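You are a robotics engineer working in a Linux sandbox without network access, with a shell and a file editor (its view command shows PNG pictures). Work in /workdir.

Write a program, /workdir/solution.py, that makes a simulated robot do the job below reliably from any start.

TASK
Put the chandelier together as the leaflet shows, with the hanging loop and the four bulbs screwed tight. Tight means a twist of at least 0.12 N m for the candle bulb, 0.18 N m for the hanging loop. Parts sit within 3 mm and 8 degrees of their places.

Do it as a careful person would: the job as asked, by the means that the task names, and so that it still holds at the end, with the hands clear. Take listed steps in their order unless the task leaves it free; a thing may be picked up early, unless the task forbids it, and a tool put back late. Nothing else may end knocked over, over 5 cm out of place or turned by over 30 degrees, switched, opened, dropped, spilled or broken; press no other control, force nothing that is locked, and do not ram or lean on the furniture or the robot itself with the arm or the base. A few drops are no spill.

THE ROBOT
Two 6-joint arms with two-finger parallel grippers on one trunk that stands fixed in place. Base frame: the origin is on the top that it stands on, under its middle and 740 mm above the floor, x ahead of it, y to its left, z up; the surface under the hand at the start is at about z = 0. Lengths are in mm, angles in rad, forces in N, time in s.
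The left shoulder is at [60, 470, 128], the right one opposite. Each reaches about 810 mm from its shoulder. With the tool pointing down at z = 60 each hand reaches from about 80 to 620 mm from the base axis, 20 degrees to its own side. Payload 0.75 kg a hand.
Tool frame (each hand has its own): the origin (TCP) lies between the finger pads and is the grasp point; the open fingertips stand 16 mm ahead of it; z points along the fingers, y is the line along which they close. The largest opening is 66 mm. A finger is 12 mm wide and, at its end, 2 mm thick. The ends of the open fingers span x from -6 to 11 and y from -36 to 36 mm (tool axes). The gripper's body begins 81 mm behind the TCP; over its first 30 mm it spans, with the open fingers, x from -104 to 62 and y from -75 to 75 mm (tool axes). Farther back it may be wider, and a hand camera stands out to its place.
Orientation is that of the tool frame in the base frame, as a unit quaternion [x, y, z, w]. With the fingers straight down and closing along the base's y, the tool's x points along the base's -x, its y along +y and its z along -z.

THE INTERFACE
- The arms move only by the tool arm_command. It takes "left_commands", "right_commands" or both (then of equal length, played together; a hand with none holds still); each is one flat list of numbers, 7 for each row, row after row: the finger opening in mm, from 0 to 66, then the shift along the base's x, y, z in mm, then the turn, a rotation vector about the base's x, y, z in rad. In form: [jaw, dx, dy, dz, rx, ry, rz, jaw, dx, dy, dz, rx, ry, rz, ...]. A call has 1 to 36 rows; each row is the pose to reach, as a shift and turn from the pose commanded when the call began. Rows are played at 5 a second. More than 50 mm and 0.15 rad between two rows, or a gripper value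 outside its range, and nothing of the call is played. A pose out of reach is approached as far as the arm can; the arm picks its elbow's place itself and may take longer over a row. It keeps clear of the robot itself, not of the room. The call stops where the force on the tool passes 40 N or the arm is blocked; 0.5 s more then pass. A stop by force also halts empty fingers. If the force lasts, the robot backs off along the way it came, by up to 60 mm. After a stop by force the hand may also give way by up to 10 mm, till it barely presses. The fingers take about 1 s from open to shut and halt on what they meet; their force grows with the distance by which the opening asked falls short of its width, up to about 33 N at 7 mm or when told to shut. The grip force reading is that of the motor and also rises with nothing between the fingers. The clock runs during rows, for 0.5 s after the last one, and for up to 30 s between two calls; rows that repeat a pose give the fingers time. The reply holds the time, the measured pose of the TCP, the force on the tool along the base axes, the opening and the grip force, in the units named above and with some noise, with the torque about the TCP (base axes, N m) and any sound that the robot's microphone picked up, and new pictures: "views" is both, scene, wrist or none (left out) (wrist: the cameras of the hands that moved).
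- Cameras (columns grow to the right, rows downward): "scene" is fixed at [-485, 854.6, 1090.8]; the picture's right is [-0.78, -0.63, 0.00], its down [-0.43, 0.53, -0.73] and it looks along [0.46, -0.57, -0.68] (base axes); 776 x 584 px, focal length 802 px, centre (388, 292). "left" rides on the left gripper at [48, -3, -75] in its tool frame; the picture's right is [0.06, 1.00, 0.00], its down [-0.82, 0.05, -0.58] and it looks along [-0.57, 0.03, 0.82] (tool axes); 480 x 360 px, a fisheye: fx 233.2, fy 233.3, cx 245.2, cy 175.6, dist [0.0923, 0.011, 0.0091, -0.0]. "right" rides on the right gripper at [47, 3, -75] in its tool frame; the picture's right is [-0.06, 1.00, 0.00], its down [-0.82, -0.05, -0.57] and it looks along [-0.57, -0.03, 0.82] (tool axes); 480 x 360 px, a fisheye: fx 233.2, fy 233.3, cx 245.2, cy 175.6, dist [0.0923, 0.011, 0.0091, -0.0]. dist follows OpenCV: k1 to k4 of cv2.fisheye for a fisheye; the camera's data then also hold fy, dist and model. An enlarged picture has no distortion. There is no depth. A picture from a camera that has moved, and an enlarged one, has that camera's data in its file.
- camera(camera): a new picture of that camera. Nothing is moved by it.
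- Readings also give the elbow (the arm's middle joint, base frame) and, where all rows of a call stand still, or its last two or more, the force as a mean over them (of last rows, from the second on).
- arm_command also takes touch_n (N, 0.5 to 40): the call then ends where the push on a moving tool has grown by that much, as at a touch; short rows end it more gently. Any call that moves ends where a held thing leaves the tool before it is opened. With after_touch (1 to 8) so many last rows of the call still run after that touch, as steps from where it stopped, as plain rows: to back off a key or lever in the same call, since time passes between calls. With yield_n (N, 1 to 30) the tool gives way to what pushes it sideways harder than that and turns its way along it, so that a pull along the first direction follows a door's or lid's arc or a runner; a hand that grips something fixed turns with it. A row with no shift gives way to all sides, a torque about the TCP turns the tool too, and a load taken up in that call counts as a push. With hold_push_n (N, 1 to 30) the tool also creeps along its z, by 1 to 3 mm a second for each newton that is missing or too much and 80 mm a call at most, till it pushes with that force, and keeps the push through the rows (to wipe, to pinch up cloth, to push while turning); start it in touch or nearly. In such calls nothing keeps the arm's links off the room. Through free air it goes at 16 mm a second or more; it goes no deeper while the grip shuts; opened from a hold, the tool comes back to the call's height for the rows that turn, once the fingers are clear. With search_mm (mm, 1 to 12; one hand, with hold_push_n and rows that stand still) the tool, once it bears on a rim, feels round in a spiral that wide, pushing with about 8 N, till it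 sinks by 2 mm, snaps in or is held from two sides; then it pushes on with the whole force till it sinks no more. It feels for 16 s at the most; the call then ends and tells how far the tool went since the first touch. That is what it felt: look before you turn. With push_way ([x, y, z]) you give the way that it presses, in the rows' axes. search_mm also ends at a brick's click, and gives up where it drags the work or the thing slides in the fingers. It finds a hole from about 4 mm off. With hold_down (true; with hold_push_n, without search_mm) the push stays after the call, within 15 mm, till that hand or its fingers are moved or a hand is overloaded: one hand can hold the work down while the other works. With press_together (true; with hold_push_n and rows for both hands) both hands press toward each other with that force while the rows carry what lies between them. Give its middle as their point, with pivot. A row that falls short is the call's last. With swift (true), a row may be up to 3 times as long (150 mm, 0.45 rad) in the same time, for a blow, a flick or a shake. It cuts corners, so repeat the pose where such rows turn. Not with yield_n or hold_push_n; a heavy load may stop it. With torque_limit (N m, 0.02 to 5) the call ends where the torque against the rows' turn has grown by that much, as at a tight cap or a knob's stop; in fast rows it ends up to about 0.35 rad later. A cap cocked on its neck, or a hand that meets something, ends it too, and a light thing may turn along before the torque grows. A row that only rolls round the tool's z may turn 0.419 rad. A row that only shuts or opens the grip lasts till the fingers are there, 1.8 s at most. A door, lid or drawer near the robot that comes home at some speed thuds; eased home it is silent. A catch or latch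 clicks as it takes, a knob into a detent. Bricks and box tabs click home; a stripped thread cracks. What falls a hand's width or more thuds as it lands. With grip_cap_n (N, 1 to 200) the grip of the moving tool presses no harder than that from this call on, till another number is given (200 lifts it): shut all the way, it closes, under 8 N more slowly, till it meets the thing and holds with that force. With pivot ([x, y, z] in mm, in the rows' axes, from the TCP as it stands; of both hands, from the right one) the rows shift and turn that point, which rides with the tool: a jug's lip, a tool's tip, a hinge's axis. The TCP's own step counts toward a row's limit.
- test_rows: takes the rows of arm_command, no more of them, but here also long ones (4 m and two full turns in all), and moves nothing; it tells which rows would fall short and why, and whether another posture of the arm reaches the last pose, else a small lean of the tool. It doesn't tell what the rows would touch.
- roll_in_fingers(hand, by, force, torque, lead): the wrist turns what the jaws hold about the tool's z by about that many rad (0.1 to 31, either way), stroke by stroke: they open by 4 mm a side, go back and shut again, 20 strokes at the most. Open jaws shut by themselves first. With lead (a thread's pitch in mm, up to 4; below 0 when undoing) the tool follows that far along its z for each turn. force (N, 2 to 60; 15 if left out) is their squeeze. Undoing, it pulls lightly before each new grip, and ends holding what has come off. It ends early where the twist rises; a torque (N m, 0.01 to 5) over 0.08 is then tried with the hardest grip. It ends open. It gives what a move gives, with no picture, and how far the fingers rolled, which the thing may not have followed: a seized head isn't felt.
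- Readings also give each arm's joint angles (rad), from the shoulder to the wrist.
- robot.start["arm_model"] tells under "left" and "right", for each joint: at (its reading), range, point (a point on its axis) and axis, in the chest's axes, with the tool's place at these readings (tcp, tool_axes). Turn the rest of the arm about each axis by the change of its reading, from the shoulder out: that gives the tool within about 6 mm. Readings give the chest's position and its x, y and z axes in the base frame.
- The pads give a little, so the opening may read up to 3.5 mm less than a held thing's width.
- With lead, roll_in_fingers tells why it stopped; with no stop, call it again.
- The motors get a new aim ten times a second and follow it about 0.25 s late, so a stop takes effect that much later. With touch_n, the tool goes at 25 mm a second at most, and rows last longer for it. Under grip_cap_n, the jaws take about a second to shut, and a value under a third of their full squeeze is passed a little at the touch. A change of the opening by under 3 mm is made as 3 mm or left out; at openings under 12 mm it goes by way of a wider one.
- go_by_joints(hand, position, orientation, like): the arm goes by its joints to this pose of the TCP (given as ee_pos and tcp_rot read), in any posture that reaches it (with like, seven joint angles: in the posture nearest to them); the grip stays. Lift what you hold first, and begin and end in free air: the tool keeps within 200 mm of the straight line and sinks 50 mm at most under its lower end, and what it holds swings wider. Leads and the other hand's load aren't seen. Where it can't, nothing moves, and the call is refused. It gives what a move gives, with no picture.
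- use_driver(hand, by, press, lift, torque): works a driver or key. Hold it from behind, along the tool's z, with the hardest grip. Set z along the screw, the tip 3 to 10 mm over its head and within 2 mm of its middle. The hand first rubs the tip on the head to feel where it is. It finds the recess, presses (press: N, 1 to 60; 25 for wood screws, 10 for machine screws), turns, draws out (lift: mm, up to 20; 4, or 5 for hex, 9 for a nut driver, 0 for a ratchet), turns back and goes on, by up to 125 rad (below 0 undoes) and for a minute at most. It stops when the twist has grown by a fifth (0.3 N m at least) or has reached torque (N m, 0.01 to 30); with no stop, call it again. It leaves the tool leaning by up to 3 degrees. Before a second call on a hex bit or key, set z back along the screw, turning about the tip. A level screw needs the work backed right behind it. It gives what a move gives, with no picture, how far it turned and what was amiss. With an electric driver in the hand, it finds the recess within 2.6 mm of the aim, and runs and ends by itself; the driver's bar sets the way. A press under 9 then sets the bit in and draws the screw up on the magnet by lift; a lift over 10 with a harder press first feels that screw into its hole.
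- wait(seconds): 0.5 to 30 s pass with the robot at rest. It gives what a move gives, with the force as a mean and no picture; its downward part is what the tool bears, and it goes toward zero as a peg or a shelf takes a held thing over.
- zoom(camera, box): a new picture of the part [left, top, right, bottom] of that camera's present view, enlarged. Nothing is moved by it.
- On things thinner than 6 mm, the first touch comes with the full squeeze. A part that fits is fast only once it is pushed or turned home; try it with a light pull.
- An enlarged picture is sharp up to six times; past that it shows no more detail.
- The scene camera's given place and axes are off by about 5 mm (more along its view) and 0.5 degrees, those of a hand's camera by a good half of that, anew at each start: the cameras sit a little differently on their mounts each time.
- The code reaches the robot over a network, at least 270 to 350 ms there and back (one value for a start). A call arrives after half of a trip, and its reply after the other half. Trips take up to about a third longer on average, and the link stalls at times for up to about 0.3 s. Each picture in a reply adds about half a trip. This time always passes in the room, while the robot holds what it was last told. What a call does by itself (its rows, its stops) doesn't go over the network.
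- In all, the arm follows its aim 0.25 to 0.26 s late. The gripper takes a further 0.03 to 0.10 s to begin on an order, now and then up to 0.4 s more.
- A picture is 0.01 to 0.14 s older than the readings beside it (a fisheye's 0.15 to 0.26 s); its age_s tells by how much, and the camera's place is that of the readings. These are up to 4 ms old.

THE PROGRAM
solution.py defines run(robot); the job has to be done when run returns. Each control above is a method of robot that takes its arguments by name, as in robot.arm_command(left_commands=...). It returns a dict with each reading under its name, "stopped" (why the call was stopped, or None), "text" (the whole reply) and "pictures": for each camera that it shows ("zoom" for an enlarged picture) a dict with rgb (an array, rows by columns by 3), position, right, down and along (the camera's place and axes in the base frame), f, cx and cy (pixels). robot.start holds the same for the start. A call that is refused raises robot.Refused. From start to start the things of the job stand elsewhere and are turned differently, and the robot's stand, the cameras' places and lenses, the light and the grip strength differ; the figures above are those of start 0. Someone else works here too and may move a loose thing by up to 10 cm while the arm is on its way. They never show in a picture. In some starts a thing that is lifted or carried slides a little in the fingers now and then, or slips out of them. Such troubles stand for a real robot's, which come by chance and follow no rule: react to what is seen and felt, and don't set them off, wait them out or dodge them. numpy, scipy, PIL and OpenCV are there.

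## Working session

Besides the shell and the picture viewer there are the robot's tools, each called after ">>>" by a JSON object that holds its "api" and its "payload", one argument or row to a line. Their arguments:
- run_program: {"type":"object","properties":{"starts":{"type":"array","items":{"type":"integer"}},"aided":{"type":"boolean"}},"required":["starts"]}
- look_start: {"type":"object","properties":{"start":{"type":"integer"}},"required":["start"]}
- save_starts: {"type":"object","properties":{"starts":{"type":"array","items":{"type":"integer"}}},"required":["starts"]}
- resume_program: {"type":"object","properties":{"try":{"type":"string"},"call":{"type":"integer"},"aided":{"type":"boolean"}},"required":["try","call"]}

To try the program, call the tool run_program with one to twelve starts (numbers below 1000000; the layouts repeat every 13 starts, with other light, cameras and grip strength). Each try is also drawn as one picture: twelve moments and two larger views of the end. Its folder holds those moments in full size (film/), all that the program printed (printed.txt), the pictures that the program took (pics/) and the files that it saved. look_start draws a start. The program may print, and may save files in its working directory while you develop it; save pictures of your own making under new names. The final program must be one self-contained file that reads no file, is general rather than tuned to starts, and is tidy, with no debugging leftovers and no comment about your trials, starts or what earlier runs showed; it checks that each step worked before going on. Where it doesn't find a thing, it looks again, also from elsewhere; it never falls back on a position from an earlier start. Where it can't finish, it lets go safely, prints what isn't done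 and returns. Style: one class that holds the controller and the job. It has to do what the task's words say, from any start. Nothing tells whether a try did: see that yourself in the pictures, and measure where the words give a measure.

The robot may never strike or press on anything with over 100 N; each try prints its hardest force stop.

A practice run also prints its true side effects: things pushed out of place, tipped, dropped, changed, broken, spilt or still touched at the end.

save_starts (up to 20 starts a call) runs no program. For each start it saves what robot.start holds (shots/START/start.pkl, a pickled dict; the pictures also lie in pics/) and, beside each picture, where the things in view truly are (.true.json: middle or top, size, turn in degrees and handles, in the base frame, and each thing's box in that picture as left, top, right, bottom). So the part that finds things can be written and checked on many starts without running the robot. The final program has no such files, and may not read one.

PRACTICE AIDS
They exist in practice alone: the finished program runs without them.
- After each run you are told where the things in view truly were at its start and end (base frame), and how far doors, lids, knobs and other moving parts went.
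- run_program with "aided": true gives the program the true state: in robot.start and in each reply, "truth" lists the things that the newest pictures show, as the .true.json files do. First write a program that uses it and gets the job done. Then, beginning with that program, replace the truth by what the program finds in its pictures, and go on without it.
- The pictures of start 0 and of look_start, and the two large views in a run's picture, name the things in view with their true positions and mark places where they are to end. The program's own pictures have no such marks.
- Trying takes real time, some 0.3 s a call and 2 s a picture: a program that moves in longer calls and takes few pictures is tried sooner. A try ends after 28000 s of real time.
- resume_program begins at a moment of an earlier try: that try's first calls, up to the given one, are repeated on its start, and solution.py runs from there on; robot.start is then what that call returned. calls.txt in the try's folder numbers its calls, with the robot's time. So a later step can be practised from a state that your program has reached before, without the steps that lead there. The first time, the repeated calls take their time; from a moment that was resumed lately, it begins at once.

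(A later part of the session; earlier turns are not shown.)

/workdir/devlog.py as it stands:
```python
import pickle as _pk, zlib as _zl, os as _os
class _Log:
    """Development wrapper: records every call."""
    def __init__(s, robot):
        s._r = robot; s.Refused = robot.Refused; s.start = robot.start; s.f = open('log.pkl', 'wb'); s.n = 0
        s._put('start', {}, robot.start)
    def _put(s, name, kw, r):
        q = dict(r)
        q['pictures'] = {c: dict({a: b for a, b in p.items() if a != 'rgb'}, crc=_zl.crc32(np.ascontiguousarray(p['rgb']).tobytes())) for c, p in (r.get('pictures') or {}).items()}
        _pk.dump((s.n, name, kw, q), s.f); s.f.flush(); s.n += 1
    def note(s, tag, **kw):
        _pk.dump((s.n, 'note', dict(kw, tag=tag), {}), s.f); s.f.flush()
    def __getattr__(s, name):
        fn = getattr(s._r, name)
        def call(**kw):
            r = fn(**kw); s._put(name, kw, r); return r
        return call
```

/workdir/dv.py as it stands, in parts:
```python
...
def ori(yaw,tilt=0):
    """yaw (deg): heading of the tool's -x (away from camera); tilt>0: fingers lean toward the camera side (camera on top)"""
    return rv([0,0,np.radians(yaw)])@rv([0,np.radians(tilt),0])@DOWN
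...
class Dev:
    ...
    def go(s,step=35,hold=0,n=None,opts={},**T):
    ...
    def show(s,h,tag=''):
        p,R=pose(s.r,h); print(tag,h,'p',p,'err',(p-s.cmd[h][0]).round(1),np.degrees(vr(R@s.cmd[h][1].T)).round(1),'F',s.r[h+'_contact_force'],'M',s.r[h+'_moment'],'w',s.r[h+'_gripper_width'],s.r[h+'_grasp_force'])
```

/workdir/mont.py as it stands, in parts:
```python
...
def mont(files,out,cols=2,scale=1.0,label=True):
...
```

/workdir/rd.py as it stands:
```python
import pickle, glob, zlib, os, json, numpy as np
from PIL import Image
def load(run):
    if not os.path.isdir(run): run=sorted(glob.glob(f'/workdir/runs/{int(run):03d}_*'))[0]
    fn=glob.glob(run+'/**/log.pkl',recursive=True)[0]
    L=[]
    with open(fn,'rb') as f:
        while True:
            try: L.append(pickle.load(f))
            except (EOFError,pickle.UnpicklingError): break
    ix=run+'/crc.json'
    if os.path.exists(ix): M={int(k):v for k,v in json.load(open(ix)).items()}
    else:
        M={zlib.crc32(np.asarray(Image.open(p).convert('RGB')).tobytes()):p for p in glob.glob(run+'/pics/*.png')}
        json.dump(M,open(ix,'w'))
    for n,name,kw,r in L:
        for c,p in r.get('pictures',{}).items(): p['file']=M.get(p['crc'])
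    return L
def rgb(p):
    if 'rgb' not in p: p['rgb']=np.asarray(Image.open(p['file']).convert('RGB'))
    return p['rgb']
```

View /workdir/tmp/a.png

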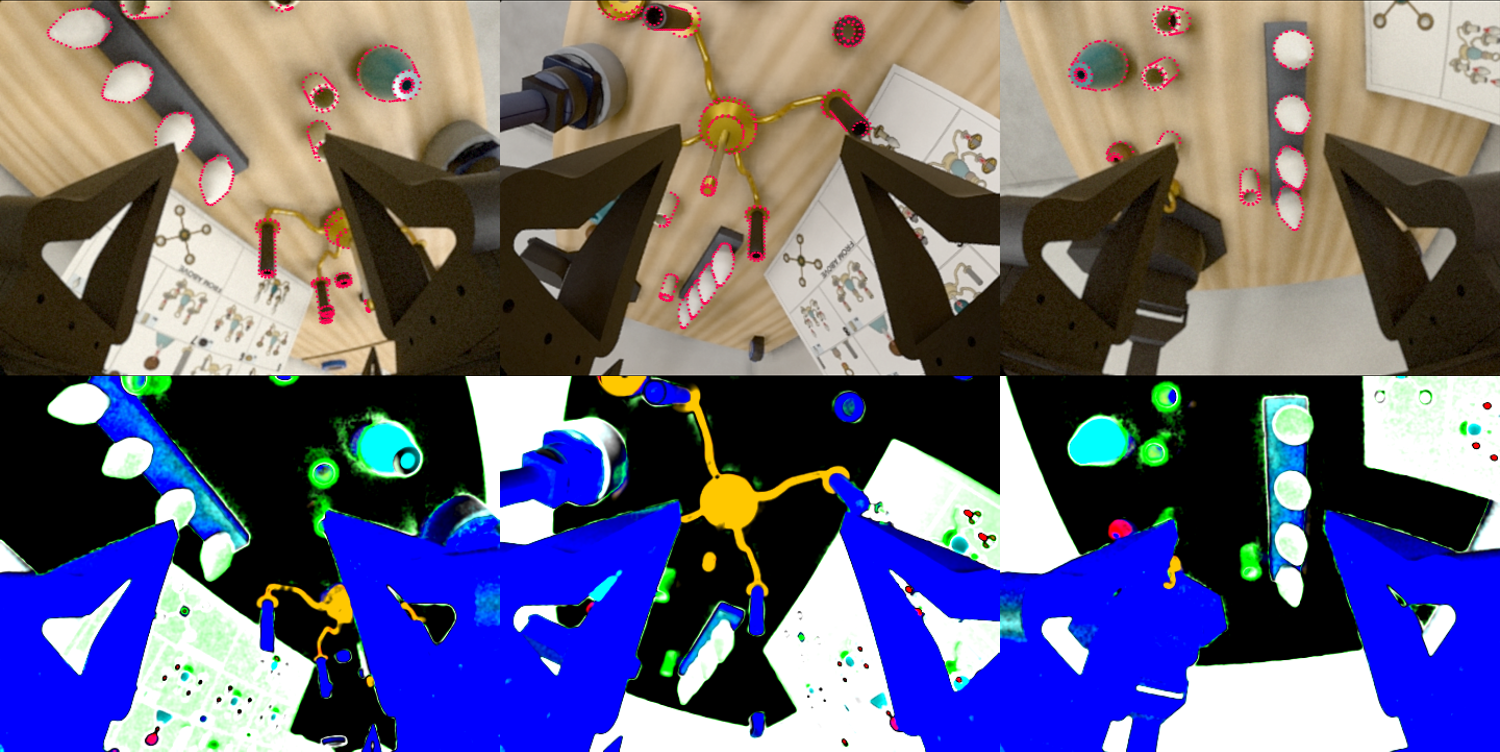

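```bash
cd /workdir
cat > solution.py <<'EOF'
import sys; sys.path.insert(0,'/workdir')
from dv import *
def run(robot):
    d=Dev(robot)
    d.go(left=((200,250,200),ori(60)),right=((330,-400,200),ori(0,30)),hold=2)
    for j in(66,44,22,0):
        r=d.go(left=(*d.cmd['left'],j),right=(*d.cmd['right'],j),hold=6,opts={'views':'wrist'})
        print(r['left_gripper_width'],r['right_gripper_width'],r['left_grasp_force'],r['clock'])
        for h in('left','right'): d.rb.zoom(camera=h,box=[125,40,365,280])
    d.go(left=((200,90,330),ori(0),66),right=((200,-130,290),ori(90,-55),66),hold=2)
    d.rb.zoom(camera='right',box=[125,40,365,280]); d.rb.camera(camera='right')
    d.go(left=((200,90,330),ori(90),66),hold=2)
    d.rb.zoom(camera='right',box=[125,40,365,280]); d.rb.camera(camera='right')
    d.go(left=((250,150,200),ori(-60)),right=((200,-50,220),ori(70)),hold=2)
    d.go(left=((200,300,200),ori(-60)),right=((185,30,220),ori(70)),hold=2)
    d.rb.note('small')
    for s in(.5,2,5): d.r=d.rb.wait(seconds=s); d.show('right','wait')
    for ax in range(3):
        for step in [2]*6+[-2]*9+[2]*3:
            e=np.eye(3)[ax]*step
            d.go(left=(d.cmd['left'][0]+e,d.cmd['left'][1]),right=(d.cmd['right'][0]+e,d.cmd['right'][1]))
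EOF
```

```text
(no output)
```

>>> {"api": "run_program", "payload": {
  "starts": [9],
  "aided": true
}}

```text
start 9: the program ran to its end; ended at 105 s after 78 calls; force stops 0; side effects: none; picture: runs/008_start9/film.png
truly, at the start (base frame, mm): drip dish middle [10.0, 116.0, 9.0], turned -95.0 degrees; candle collar middle [250.0, 192.0, 8.0], turned -120.0 degrees; candle sleeve middle [133.0, -180.0, 25.0], turned -72.0 degrees; drip dish middle [45.0, 327.0, 9.0], turned -71.0 degrees; candle collar middle [232.0, 300.0, 8.0], turned -80.0 degrees; candle sleeve middle [155.0, -129.0, 25.0], turned -120.0 degrees; drip dish middle [123.0, 192.0, 9.0], turned -105.0 degrees; candle collar middle [337.0, 317.0, 8.0], turned -98.0 degrees; candle sleeve middle [116.0, -274.0, 25.0], turned -107.0 degrees; drip dish middle [152.0, 304.0, 9.0], turned -83.0 degrees; candle collar middle [184.0, 447.0, 8.0], turned -100.0 degrees; candle sleeve middle [217.0, -344.0, 25.0], turned -106.0 degrees; center vase middle [64.0, -161.0, 34.0], turned -111.0 degrees; neck bead middle [42.0, -281.0, 14.0], turned -113.0 degrees; candle bulb middle [270.0, -166.0, 50.0], turned -90.0 degrees; candle bulb middle [270.0, -232.0, 50.0], turned -90.0 degrees
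truly, at the end (base frame, mm): drip dish middle [10.0, 116.0, 9.0], turned -95.0 degrees; candle collar middle [250.0, 192.0, 8.0], turned -120.0 degrees; candle sleeve middle [133.0, -180.0, 25.0], turned -72.0 degrees; drip dish middle [45.0, 327.0, 9.0], turned -71.0 degrees; candle collar middle [232.0, 300.0, 8.0], turned -80.0 degrees; candle sleeve middle [155.0, -129.0, 25.0], turned -120.0 degrees; drip dish middle [123.0, 192.0, 9.0], turned -105.0 degrees; candle collar middle [337.0, 317.0, 8.0], turned -98.0 degrees; candle sleeve middle [116.0, -274.0, 25.0], turned -107.0 degrees; drip dish middle [152.0, 304.0, 9.0], turned -83.0 degrees; candle collar middle [184.0, 447.0, 8.0], turned -100.0 degrees; center vase middle [64.0, -161.0, 34.0], turned -111.0 degrees; neck bead middle [42.0, -281.0, 14.0], turned -113.0 degrees; candle bulb middle [270.0, -166.0, 50.0], turned -90.0 degrees; candle bulb middle [270.0, -232.0, 50.0], turned -90.0 degrees; candle bulb middle [270.0, -298.0, 50.0], turned -90.0 degrees
65.9 65.9 0.2 5.0
44.1 44.1 0.0 9.0
21.8 21.8 0.0 13.4
0.0 0.0 25.6 17.4
wait right p [189.   31.7 216.4] err [ 4.   1.7 -3.6] [-0.3  0.6  0. ] F [-3.0, -14.1, -5.4] M [0.1, 0.03, 0.11] w 65.9 0.1
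wait right p [188.8  32.  216.5] err [ 3.8  2.  -3.5] [-0.3  0.6  0. ] F [-2.7, -12.8, -4.6] M [0.1, 0.04, 0.11] w 65.9 0.0
wait right p [188.5  32.5 216.4] err [ 3.5  2.5 -3.6] [-0.3  0.6  0. ] F [-1.8, -9.6, -3.3] M [0.08, 0.03, 0.09] w 65.9 0.0
```

```bash
cd /workdir; python3 -c "
import rd,mont,dv,numpy as np
np.set_printoptions(suppress=True,linewidth=170,precision=1)
L=rd.load(8)
f=[p['file'] for n,name,kw,r in L[1:] for c,p in r.get('pictures',{}).items() if c=='zoom']
mont.mont([f[1],f[3],f[5],f[7],f[8],f[9]],'tmp/a.png',3,1)
on=False
K={h:dv.Kin(L[0][3],h) for h in('left','right')}
k=0
for i,(n,name,kw,r) in enumerate(L):
    if name=='note' and kw['tag']=='small': on=True
    if on and name=='arm_command':
        c=L[i+1][2]['cmd'];k+=1
        h='right'
        q=dv.qof(r,h); qc,_=K[h].ik(*c[h],q); q2=dv.qof(r,'left'); qc2,_=K['left'].ik(*c['left'],q2)
        print(k,c[h][0]-[185,30,220],np.array(r[h+'_ee_pos'])-[185,30,220],(1000*(qc-q)).round().astype(int),np.array(r[h+'_contact_force']),'| L',np.array(r['left_ee_pos'])-[200,300,200],(1000*(qc2-q2)).round().astype(int))
"
```

```text
1 [2. 0. 0.] [ 3.7  3.1 -3.9] [  6 -21  24 -10  -7   2] [-0.9 -6.2 -1.8] | L [1.3 1.1 9.2] [ 21   4  29 -23 -36  23]
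2 [4. 0. 0.] [ 3.5  2.1 -3.7] [  3 -17  17 -10  -7  -2] [ -3.7 -13.5  -5.7] | L [2.8 2.  9.4] [ 21   8  25 -23 -35  25]
3 [6. 0. 0.] [ 3.6  2.1 -3.6] [ -1 -15  13 -10  -8  -4] [ -4.4 -15.2  -5.8] | L [3.8 2.1 9.2] [ 18  12  22 -23 -35  22]
4 [8. 0. 0.] [ 4.8  2.9 -5.9] [ -3 -11  -1 -10   6  -4] [1.6 8.9 5. ] | L [5.2 2.2 8.2] [ 16  11  19 -23 -32  21]
5 [10.  0.  0.] [ 8.   2.1 -7.1] [ -2  -7 -13 -10  11  -2] [1.8 9.9 5.6] | L [6.8 2.8 7.2] [ 18  10  15 -23 -33  21]
6 [12.  0.  0.] [ 9.8  1.8 -7.3] [ -2  -2 -21 -10  15  -3] [-0.7 -0.5 -0.2] | L [9.  3.2 6.7] [ 19  10  15 -23 -34  23]
7 [10.  0.  0.] [10.5  1.6 -7.7] [  3  -7 -16 -10  13   1] [2.3 8.8 4.2] | L [9.1 3.1 6.7] [ 25   3  18 -23 -33  29]
8 [8. 0. 0.] [10.4  1.2 -8.2] [  7 -11 -10 -10   9   5] [ 2.8 11.1  5.6] | L [8.8 2.7 6.8] [ 30  -1  22 -23 -32  29]
9 [6. 0. 0.] [10.3  1.1 -8.2] [ 11 -15  -5 -10   6   5] [1.1 4.1 1.6] | L [7.3 1.9 7.2] [ 30  -4  25 -23 -33  29]
10 [4. 0. 0.] [ 9.4  1.4 -9.7] [ 13 -17  -2 -10   5   7] [2.  5.8 2.5] | L [5.4 2.2 8.5] [ 29  -1  28 -23 -35  28]
11 [2. 0. 0.] [  6.6   1.7 -13.1] [ 11 -21  -7 -10   7   6] [ 4.5 17.   5.5] | L [3.4 2.4 8.3] [ 31   2  27 -23 -34  28]
12 [0. 0. 0.] [  3.7   2.2 -12.9] [ 10 -25   0 -10   4   5] [ 5.  16.2  5.3] | L [1.5 2.  9. ] [ 29   0  30 -23 -35  28]
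13 [-2.  0.  0.] [  1.8   1.7 -14.1] [ 11 -21 -10 -10  10   4] [ 5.2 17.9  6.2] | L [-0.5  1.4  8.6] [ 28  -2  30 -23 -33  27]
14 [-4.  0.  0.] [  0.2   1.8 -13.7] [ 11 -25  -6 -10   5   5] [2.6 9.5 1. ] | L [-2.7  1.7  8.3] [ 30   0  27 -23 -32  27]
15 [-6.  0.  0.] [ -1.6   2.1 -13.2] [ 11 -25  -2  -9   4   5] [ 5.6 17.4  6. ] | L [-5.5  1.   7.5] [ 25  -2  27 -23 -31  23]
16 [-4.  0.  0.] [ -2.4   2.  -13.1] [  6 -22  -9  -9   7  -1] [ 3.4 11.6  2.5] | L [-5.7  1.   7.5] [ 18   2  22 -23 -32  15]
17 [-2.  0.  0.] [ -2.4   1.2 -11.8] [  2 -18 -10  -9   3  -5] [-2.5 -6.9 -5.4] | L [-5.   1.3  7.4] [ 14   7  19 -23 -31  15]
18 [0. 0. 0.] [ -2.6   1.5 -10.6] [ -2 -15 -12  -9   4  -2] [-0.9  0.2 -2.8] | L [-3.2  2.1  7.3] [ 14  11  16 -23 -32  16]
19 [0. 2. 0.] [-2.3  1.8 -7.1] [ -1   1 -28  -9  11  -1] [ -2.6 -11.4  -5.5] | L [-2.8  2.5  7.2] [ 11   6  20 -23 -30  14]
20 [0. 4. 0.] [-1.9  3.6 -3.3] [  0   3 -20  -9   7  -1] [ -5.1 -15.7  -6.1] | L [-2.4  3.6  7.2] [ 11   0  24 -23 -32  14]
21 [0. 6. 0.] [-1.2  5.3 -3.9] [  1   9 -30  -9  13   0] [ -4.2 -16.   -6.9] | L [-1.   5.4  7.8] [ 14  -2  27 -23 -30  15]
22 [0. 8. 0.] [-0.6  7.8 -4.8] [  2   7 -31  -9  16   1] [ -3.1 -15.2  -6.5] | L [-2.4  8.1  7.8] [ 13   2  22 -23 -33  14]
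23 [ 0. 10.  0.] [-0.4  9.8 -4.2] [  3   6 -27  -9  12   0] [ -3.9 -14.6  -5.7] | L [-1.6 10.1  7.3] [ 15   0  25 -23 -31  18]
24 [ 0. 12.  0.] [ 0.1 11.4 -4.1] [  4  12 -38  -9  17   1] [ -4.  -14.2  -6.1] | L [-1.1 12.6  8.2] [ 18   1  27 -23 -33  20]
25 [ 0. 10.  0.] [  0.5  12.5 -11.9] [  5 -18 -11  -9   8   0] [ 3.8 14.3  5. ] | L [-1.2 12.7  8.1] [ 24   7  23 -23 -34  26]
26 [0. 8. 0.] [  0.   10.9 -14.2] [  4 -21 -15  -9  10   1] [ 4.5 18.3  5.2] | L [-1.5 12.1  7.9] [ 29  11  17 -23 -34  26]
27 [0. 6. 0.] [ -0.1   9.5 -14.3] [  3 -28   0  -9   4   0] [ 3.9 18.1  6.3] | L [-1.6 10.9  7.1] [ 31  12  15 -23 -34  29]
28 [0. 4. 0.] [ -0.5   7.8 -14.2] [  2 -28   3  -9   4  -1] [ 4.1 18.2  4.8] | L [-1.5  9.4  6.4] [ 30  10  14 -23 -36  30]
29 [0. 2. 0.] [ -0.5   6.2 -13.9] [  1 -32   9  -9   0  -1] [ 4.4 18.9  4.8] | L [-2.7  7.3  6. ] [ 27  13  10 -23 -35  24]
30 [0. 0. 0.] [ -0.8   4.7 -14.4] [  0 -34   8  -9   2  -2] [ 4.2 18.1  5.5] | L [-2.1  5.9  5.5] [ 29  12   9 -23 -35  28]
31 [ 0. -2.  0.] [ -1.7   1.4 -13.4] [ -1 -22  -8  -9   8  -2] [ 3.4 17.7  5.1] | L [-2.2  3.4  6.1] [ 28  12  12 -23 -34  26]
32 [ 0. -4.  0.] [ -1.9  -0.1 -13.1] [ -2 -27   1  -9   4  -3] [ 4.5 18.   5.5] | L [-2.5  1.2  5.8] [ 27  11  10 -23 -34  25]
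33 [ 0. -6.  0.] [ -2.3  -2.5 -13. ] [ -3 -24  -4  -9   4  -4] [ 3.1 17.8  5.5] | L [-2.2  0.2  5.6] [ 29  15   8 -23 -34  28]
34 [ 0. -4.  0.] [-2.4 -3.1 -7.8] [ -1 -10  -9  -9   2  -3] [-2.5 -9.7 -5.8] | L [-2.2  0.1  5.7] [ 24  10  12 -23 -32  23]
35 [ 0. -2.  0.] [-2.  -1.9 -3.7] [  0   1 -17  -9   6  -2] [ -3.4 -14.7  -7.2] | L [-2.1  0.   5.8] [ 18   4  16 -23 -31  19]
36 [0. 0. 0.] [-1.6 -0.1 -3.5] [  1  -1 -12  -9   4  -1] [ -3.7 -14.9  -6.8] | L [-1.5  0.4  5.9] [ 15  -1  20 -23 -30  18]
37 [0. 0. 2.] [-1.3  0.6 -1.2] [ 1 -4 -4 -9  1 -1] [ -4.2 -15.7  -6.6] | L [-2.4  1.7  5.7] [ 15  -1  15 -23 -28  18]
38 [0. 0. 4.] [-1.3  0.3  0.4] [ 1 -2 -9 -9  3 -1] [ -4.7 -15.4  -6.4] | L [-2.3  1.7  7.8] [ 15  -2  14 -23 -28  18]
39 [0. 0. 6.] [-1.3  0.2  2. ] [  1   1 -18  -9   8  -1] [ -3.6 -15.5  -7. ] | L [-2.5  1.9  8.6] [ 15  -1   9 -23 -25  18]
40 [0. 0. 8.] [-1.3  0.   4.3] [  1   3 -18  -9   8  -1] [ -3.4 -14.9  -5.6] | L [-2.8  2.  11.6] [ 15  -2  11 -23 -30  18]
41 [ 0.  0. 10.] [-1.2  0.   6. ] [  1   2 -19  -9   9  -1] [ -3.7 -15.   -6.7] | L [-3.   2.3 13.4] [ 15   0  10 -23 -31  18]
42 [ 0.  0. 12.] [-1.1  0.1  8.6] [  1   0 -12  -9   4  -1] [ -4.1 -15.8  -6.5] | L [-2.7  2.3 15.5] [ 17   0  11 -23 -29  18]
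43 [ 0.  0. 10.] [-0.6  1.7  6.9] [ 1 -8  3 -9  0 -1] [1.2 7.5 4.2] | L [-2.3  1.9 15.7] [ 17   0  19 -23 -33  18]
44 [0. 0. 8.] [-0.2  2.3 -0.2] [  1 -14  -1  -9   5  -1] [ 2.6 12.5  5.6] | L [-1.9  1.5 15.4] [ 17   2  22 -23 -33  18]
45 [0. 0. 6.] [-0.4  2.3 -1. ] [  1 -21  13  -9  -7  -1] [-2.  -7.6 -5.1] | L [-1.4  0.8 14.4] [ 17   3  25 -23 -33  18]
46 [0. 0. 4.] [-0.1  3.3 -5.4] [  1 -26  16  -9  -5  -1] [ 3.3 14.   4.2] | L [-1.   0.7 12.8] [ 17   3  28 -23 -33  18]
47 [0. 0. 2.] [ 0.4  4.1 -7.5] [  1 -32  24  -9  -8  -1] [ 3.8 13.7  4.9] | L [-1.   0.3 11.6] [ 17   4  29 -23 -35  18]
48 [0. 0. 0.] [  0.    3.7 -13. ] [  1 -30  10  -9  -1  -1] [ 4.6 18.8  6. ] | L [-1.4  0.7  9.7] [ 17   4  30 -23 -37  18]
49 [ 0.  0. -2.] [  0.1   3.3 -15.7] [  1 -27   4  -9   2  -1] [ 5.1 18.9  6.1] | L [-1.5  1.1  7.6] [ 17   5  29 -23 -38  18]
50 [ 0.  0. -4.] [  0.2   3.5 -17.1] [  1 -29   5  -9   2  -1] [ 3.7 18.6  6.1] | L [-1.9  1.5  4.4] [ 17   5  23 -23 -36  18]
51 [ 0.  0. -6.] [  0.1   3.4 -18.8] [  1 -29   7  -9  -1  -1] [ 4.4 18.1  5.7] | L [-2.   1.9  2.1] [ 17   6  23 -23 -34  20]
52 [ 0.  0. -4.] [ -0.2   2.5 -19. ] [  3 -24  -8  -9   7  -1] [ 1.3  7.4 -0.8] | L [-1.6  2.4  2.2] [ 21   5  16 -23 -29  23]
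53 [ 0.  0. -2.] [ -0.2   1.3 -18.1] [  3 -19 -22  -9  10  -1] [-1.2 -3.3 -4.1] | L [-2.4  3.3  2.4] [ 21   5  10 -23 -29  23]
54 [0. 0. 0.] [ -0.1   1.  -13.2] [  3 -15 -19  -9   9  -1] [-2.3 -5.6 -5.3] | L [-2.3  3.2  4.4] [ 21   4  11 -23 -30  23]
```

View /workdir/tmp/a.png

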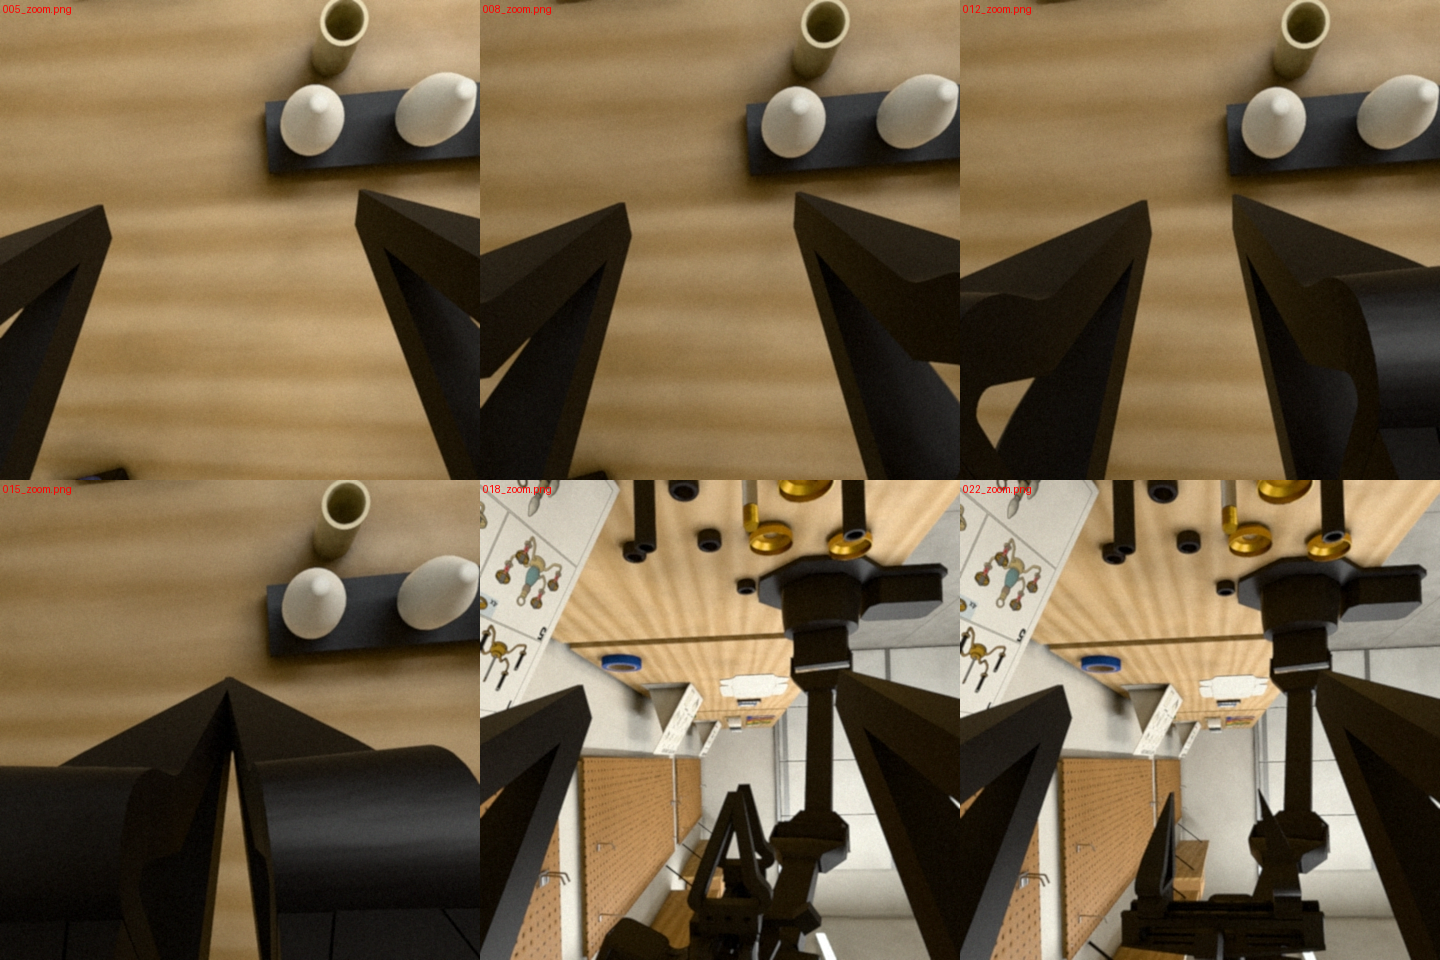

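```bash
cd /workdir; ls; ls src tmp; wc -l src/*.py *.py tmp/*.py
```

```text
__pycache__
devlog.py
dv.py
e1.py
mont.py
pics
rd.py
runs
shots
solution.py
src
start0
tmp
src:
shapes.py
vision.py

tmp:
a.png
b.png
ba.py
ba2.py
ba4.pkl
ba_scene.py
c.png
col.pkl
col.py
crop.py
d.png
fitdims.py
kfit.py
m1.py
sc0.png
sc12.png
sc4.png
sc8.png
   23 src/shapes.py
  208 src/vision.py
   17 devlog.py
   56 dv.py
   14 e1.py
   14 mont.py
   21 rd.py
   21 solution.py
   87 tmp/ba.py
  102 tmp/ba2.py
   35 tmp/ba_scene.py
   54 tmp/col.py
   26 tmp/crop.py
   89 tmp/fitdims.py
   31 tmp/kfit.py
   25 tmp/m1.py
  823 total
```

```bash
cd /workdir; cat src/vision.py; cat src/shapes.py
```

```text
import numpy as np
import cv2
from scipy.spatial.transform import Rotation

UP = np.array([0.0, 0.0, 1.0])


def turn(vector):
    return Rotation.from_rotvec(vector).as_matrix()


def turn_vector(matrix):
    return Rotation.from_matrix(matrix).as_rotvec()


def unit(v):
    return v / np.linalg.norm(v, axis=-1, keepdims=True)


def cross_matrix(v):
    return np.array([[0, -v[2], v[1]], [v[2], 0, -v[0]], [-v[1], v[0], 0]])


def pose(position=(0, 0, 0), axes=np.eye(3)):
    matrix = np.eye(4)
    matrix[:3, :3], matrix[:3, 3] = axes, position
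    return matrix


def apply(matrix, points):
    return np.asarray(points) @ matrix[:3, :3].T + matrix[:3, 3]


def nudged(matrix, twist):
    """The pose shifted by twist[:3] and turned about its own origin by twist[3:]."""
    return pose(matrix[:3, 3] + twist[:3], turn(twist[3:]) @ matrix[:3, :3])


def difference(a, b):
    """The twist that takes pose b to pose a."""
    return np.r_[a[:3, 3] - b[:3, 3], turn_vector(a[:3, :3] @ b[:3, :3].T)]


def carry(arm):
    """Maps a twist to the twist of a point that lies 'arm' away on the same body."""
    matrix = np.eye(6)
    matrix[:3, 3:] = -cross_matrix(arm)
    return matrix


class Shape:
    """A turned part. Its section is a loop of (radius, height, sharp), counter-clockwise."""

    def __init__(self, section):
        section = np.array(section, float)
        self.corners, self.sharp = section[:, :2], section[:, 2] > 0
        self.sides = np.roll(self.corners, -1, axis=0) - self.corners
        self.normals = unit(self.sides[:, ::-1] * [1, -1])
        self.radius = self.corners[:, 0].max()
        self.bottom, self.top = self.corners[:, 1].min(), self.corners[:, 1].max()
        before = np.roll(self.normals, 1, axis=0)
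        inward = (before + self.normals) / (1 + (before * self.normals).sum(1, keepdims=True))
        self.core = self.corners - 0.15 * inward * np.where(self.corners[:, :1] > 0, 1, [0, 1])

    def hides(self, points, eye):
        """Which of the points (own axes) this shape hides from the eye."""
        way = eye - points
        (r, z), (dr, dz) = self.core.T, (np.roll(self.core, -1, axis=0) - self.core).T
        dz = np.where(np.abs(dz) < 1e-3, 1e-3, dz)
        rise = np.where(np.abs(way[:, 2:]) < 1e-2, 1e-2, way[:, 2:])
        slant = way[:, :2] / rise
        level = points[:, None, :2] + slant[:, None] * (z - points[:, 2:])[..., None]
        drift = slant[:, None] * dz[:, None]
        a = (drift ** 2).sum(-1) - dr ** 2 + 1e-12
        b = (level * drift).sum(-1) - r * dr
        square = b ** 2 - a * ((level ** 2).sum(-1) - r ** 2)
        hidden = np.zeros(len(points), bool)
        for sign in (-1, 1):
            share = (sign * np.sqrt(np.maximum(square, 0)) - b) / a
            ahead = (z + share * dz - points[:, 2:]) / rise
            hidden |= ((square > 0) & (share >= 0) & (share <= 1) & (ahead > 0) & (ahead < 1)).any(1)
        return hidden

    def outline(self, eye, spacing):
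        """The edges that the eye sees (own axes): points, outward normals square to the
        line of sight, and whether the edge parts this shape from its background."""
        distance, heading = np.hypot(eye[0], eye[1]), np.arctan2(eye[1], eye[0])
        lean = distance * self.normals[:, 0]
        offset = (self.normals * (self.corners - [0, eye[2]])).sum(1)
        rows = []
        for i, (r, z) in enumerate(self.corners):
            if r > 0:
                count = int(np.clip(2 * np.pi * r / spacing, 12, 120))
                angle = (np.arange(count) + 0.5) * 2 * np.pi / count
                faces = [lean[k] * np.cos(angle) > offset[k] for k in (i - 1, i)]
                convex = self.sides[i - 1] @ self.normals[i] > 0
                angle = angle[(faces[0] != faces[1]) & convex | faces[0] & faces[1] & self.sharp[i]]
                rest = np.r_[r, z, self.normals[i - 1] + self.normals[i], 0, 1, 0]
                rows.append(np.column_stack([angle, np.tile(rest, (len(angle), 1))]))
            if lean[i] > abs(offset[i]):
                count = int(np.linalg.norm(self.sides[i]) / spacing + 0.5)
                rest = np.r_[self.normals[i], self.sides[i, 0], 0, self.sides[i, 1]]
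                rows += [np.r_[sign * np.arccos(offset[i] / lean[i]),
                               self.corners[i] + (k + 0.5) / count * self.sides[i], rest][None]
                         for k in range(count) for sign in (-1, 1)]
        angle, r, z, out_r, out_z, way_r, way_around, way_z = np.vstack(rows).T[..., None]
        radial = np.hstack([np.cos(angle + heading), np.sin(angle + heading), 0 * angle])
        points = r * radial + z * UP
        normals = unit(np.cross(points - eye, way_r * radial + way_around * np.cross(UP, radial) + way_z * UP))
        normals *= np.where((normals * (out_r * radial + out_z * UP)).sum(1, keepdims=True) < 0, -1, 1)
        seen = ~self.hides(points, eye)
        points, normals = points[seen], normals[seen]
        return points, normals, ~self.hides(eye + 3 * (points + 0.6 * normals - eye), eye)


def above(value, limit, width):
    """A soft threshold that goes from 0 to 1 within 'width' on either side of the limit."""
    return np.clip(0.5 + (value - limit) / (2 * width), 0, 1)


class Picture:
    """A picture with its lens. 'told' is the camera's pose as the robot reads it."""

    def __init__(self, data):
        self.rgb = np.asarray(data["rgb"])
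        axes = np.column_stack([data["right"], data["down"], data["along"]])
        self.told = pose(data["position"], Rotation.from_matrix(axes).as_matrix())
        self.pose = self.told
        self.focal = np.array([data["f"], data.get("fy", data["f"])], float)
        self.centre = np.array([data["cx"], data["cy"]], float) - 0.5
        self.dist = np.array(data["dist"]) if data.get("model") == "fisheye" else None
        self.size = np.array(self.rgb.shape[1::-1])
        self.tones = np.sqrt(cv2.GaussianBlur(self.rgb.astype(np.float32), (0, 0), 0.7) + 8) * 16

    def project(self, points):
        local = (np.asarray(points, float) - self.pose[:3, 3]) @ self.pose[:3, :3]
        if self.dist is None:
            return local[..., :2] / np.maximum(local[..., 2:], 1e-3) * self.focal + self.centre
        off = np.maximum(np.linalg.norm(local[..., :2], axis=-1, keepdims=True), 1e-9)
        angle = np.arctan2(off, local[..., 2:])
        bent = angle * np.polyval(np.r_[self.dist[::-1], 1], np.minimum(angle, 1.4) ** 2)
        return local[..., :2] / off * bent * self.focal + self.centre

    def rays(self, pixels):
        flat = (np.asarray(pixels, float) - self.centre) / self.focal
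        if self.dist is not None:
            bent = angle = np.maximum(np.linalg.norm(flat, axis=-1, keepdims=True), 1e-9)
            for _ in range(8):
                angle = bent / np.polyval(np.r_[self.dist[::-1], 1], angle ** 2)
            flat = flat / bent * np.tan(angle)
        return unit(np.concatenate([flat, np.ones_like(flat[..., :1])], -1)) @ self.pose[:3, :3].T

    def inside(self, pixels, margin=3):
        return ((pixels >= margin) & (pixels <= self.size - 1 - margin)).all(-1)

    @staticmethod
    def sample(image, pixels):
        flat = np.asarray(pixels, np.float32).reshape(-1, 2)
        padded = np.resize(flat, (len(flat) // 1024 + 1, 1024, 2))
        values = cv2.remap(image, padded, None, cv2.INTER_LINEAR, borderMode=cv2.BORDER_REPLICATE)
        return values.reshape(-1, *image.shape[2:])[:len(flat)].reshape(*pixels.shape[:-1], *image.shape[2:])

    def sort_colours(self, wood=None):
        """Makes a map of each material from the colours, taken relative to the table's wood."""
        logs = np.log(cv2.GaussianBlur(self.rgb.astype(np.float32), (0, 0), 0.9) + 12)
        colour = np.dstack([logs[..., 0] - logs[..., 1], logs[..., 1] - logs[..., 2], logs[..., 1]])
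        grid = np.stack(np.meshgrid(np.arange(2, self.size[0], 6), np.arange(2, self.size[1], 6)), -1).reshape(-1, 2)
        ground = self.ground(grid)
        on_table = (ground[:, 0] > -40) & (ground[:, 0] < 400) & (np.abs(ground[:, 1]) < 520)
        samples = colour[grid[on_table, 1], grid[on_table, 0]]
        self.wood, widths = (np.array([0.19, 0.33, 5.0]), (0.12, 0.07, 0.04)) if wood is None else (wood, (0.06, 0.04))
        for width in widths:
            alike = (np.abs(samples - self.wood) < [width, 2 * width, 0.7]).all(1)
            if alike.sum() > 60:
                self.wood = np.median(samples[alike], axis=0)
        red, yellow, light = np.moveaxis(colour - self.wood.astype(np.float32), -1, 0)
        pure_red, pure_yellow = red + 0.11 * light, yellow + 0.35 * light
        lit, pale = above(light, -1.15, 0.2), above(-pure_red, 0.04, 0.02) * above(red, -0.24, 0.04)
        self.materials = {
            "black": above(-light, 0.95, 0.3) * above(-yellow, -0.8, 0.2),
            "brass": above(pure_yellow, 0.3, 0.18) * lit * above(-(red - 0.06 * yellow), -0.17, 0.04),
            "cream": pale * lit * above(pure_yellow, -0.15, 0.05),
            "white": pale * above(light, -0.5, 0.2) * above(-pure_yellow, 0.09, 0.04),
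            "teal": above(-red, 0.17, 0.08) * above(yellow - 0.3 * red, -0.36, 0.06) * above(-light, -0.05, 0.15),
            "brown": above(pure_red - 0.04 * yellow, 0.07, 0.03) * above(light, -1.45, 0.2) * above(-pure_yellow, -0.65, 0.2),
        }

    def ground(self, pixels, height=0.0):
        """Where the rays of these pixels meet a level plane."""
        rays = self.rays(pixels)
        return self.pose[:3, 3] + rays * (height - self.pose[2, 3]) / np.minimum(rays[..., 2:], -1e-3)

    def lines(self, image, pixels, normals, reach):
        """The image along each normal, pixel by pixel, smoothed across it."""
        line = pixels[:, None] + np.arange(-reach, reach + 1)[:, None] * normals[:, None]
        aside = normals[:, None, ::-1] * [1.2, -1.2]
        return sum(self.sample(image, line + k * aside) for k in (-1, 0, 1)) / 3

    def evidence(self, material, pixels, normals, outer, reach):
        """Along each normal: how steeply the colour changes, and how much that looks like the edge."""
        colours = self.lines(self.tones, pixels, normals, reach + 1)
        slope = np.linalg.norm(colours[:, 2:] - colours[:, :-2], axis=-1) / 2
        share = self.lines(self.materials[material], pixels, normals, reach + 3)
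        within = np.maximum(share[:, 1:-5], share[:, 2:-4])
        beyond = (share[:, 5:-1] + share[:, 6:]) / 2
        likeness = np.where(outer[:, None], 0.15 + 0.85 * np.clip(within - beyond, 0, 1),
                            0.15 + 0.35 * np.maximum(within, beyond))
        return slope, likeness * slope / (slope + 4)
from vision import *
SHAPES = {
    "dish": Shape([(10.2, 0, 0), (21.5, 0, 1), (29, 7.5, 1), (29, 17, 1), (27.8, 17, 0), (27.8, 8.5, 1),
                   (21, 2.3, 1), (10.2, 2.3, 0)]),
    "collar": Shape([(10.1, 0, 0), (15, 0, 0), (16.2, 2.3, 0), (16.2, 13.7, 0), (15, 16, 1), (11, 16, 1),
                     (10.1, 15.1, 1)]),
    "sleeve": Shape([(10.6, 0, 0), (13, 0, 1), (13, 50, 1), (10.6, 50, 1)]),
    "vase": Shape([(5.5, 0, 0), (18, 0, 0), (24.3, 8, 0), (27.2, 16, 0), (27.1, 26, 0), (24.4, 38, 0),
                   (18.7, 52, 0), (13, 68, 1), (6.5, 68, 1), (5.5, 67, 1)]),
    "bead": Shape([(5.5, 0, 0), (11, 0, 0), (15.9, 5, 0), (17.3, 11, 0), (17.3, 17, 0), (15.9, 23, 0),
                   (11, 28, 1), (6.6, 28, 1), (5.5, 26.9, 1)]),
    "bulb": Shape([(0, 12, 0), (8.8, 12, 1), (10.7, 20.3, 0), (16.9, 35, 0), (17.5, 42, 0), (16.4, 58.8, 0),
                   (11.5, 70.9, 0), (4.4, 86.4, 0), (2.5, 87.8, 0), (0, 87.8, 0)]),
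    "post": Shape([(0, 40.5, 0), (9.5, 40.5, 1), (9.5, 111, 0), (8.5, 112, 0), (7.2, 112, 0), (6.2, 111, 1),
                   (6.2, 97, 0), (0, 97, 0)]),
    "flange": Shape([(0, 37.5, 0), (16, 37.5, 1), (16, 40.5, 1), (0, 40.5, 0)]),
    "hub": Shape([(0, 0, 0), (27, 0, 0), (33.3, 9, 1), (33.3, 24.3, 1), (19, 34.5, 0), (20, 34.5, 1), (20, 40.5, 1),
                  (0, 40.5, 0)]),
    "rod": Shape([(0, 40.5, 0), (5, 40.5, 0), (5, 137, 0), (0, 137, 0)]),
    "tip": Shape([(0, 137, 0), (5, 137, 1), (5, 148.1, 1), (3.9, 149.6, 1), (0, 149.6, 0)]),
}
MATERIAL = dict(dish="brass", collar="black", sleeve="cream", vase="teal", bead="brown", bulb="white", post="black",
                flange="brass", hub="brass", rod=None, tip="brass", loop="brass")
```

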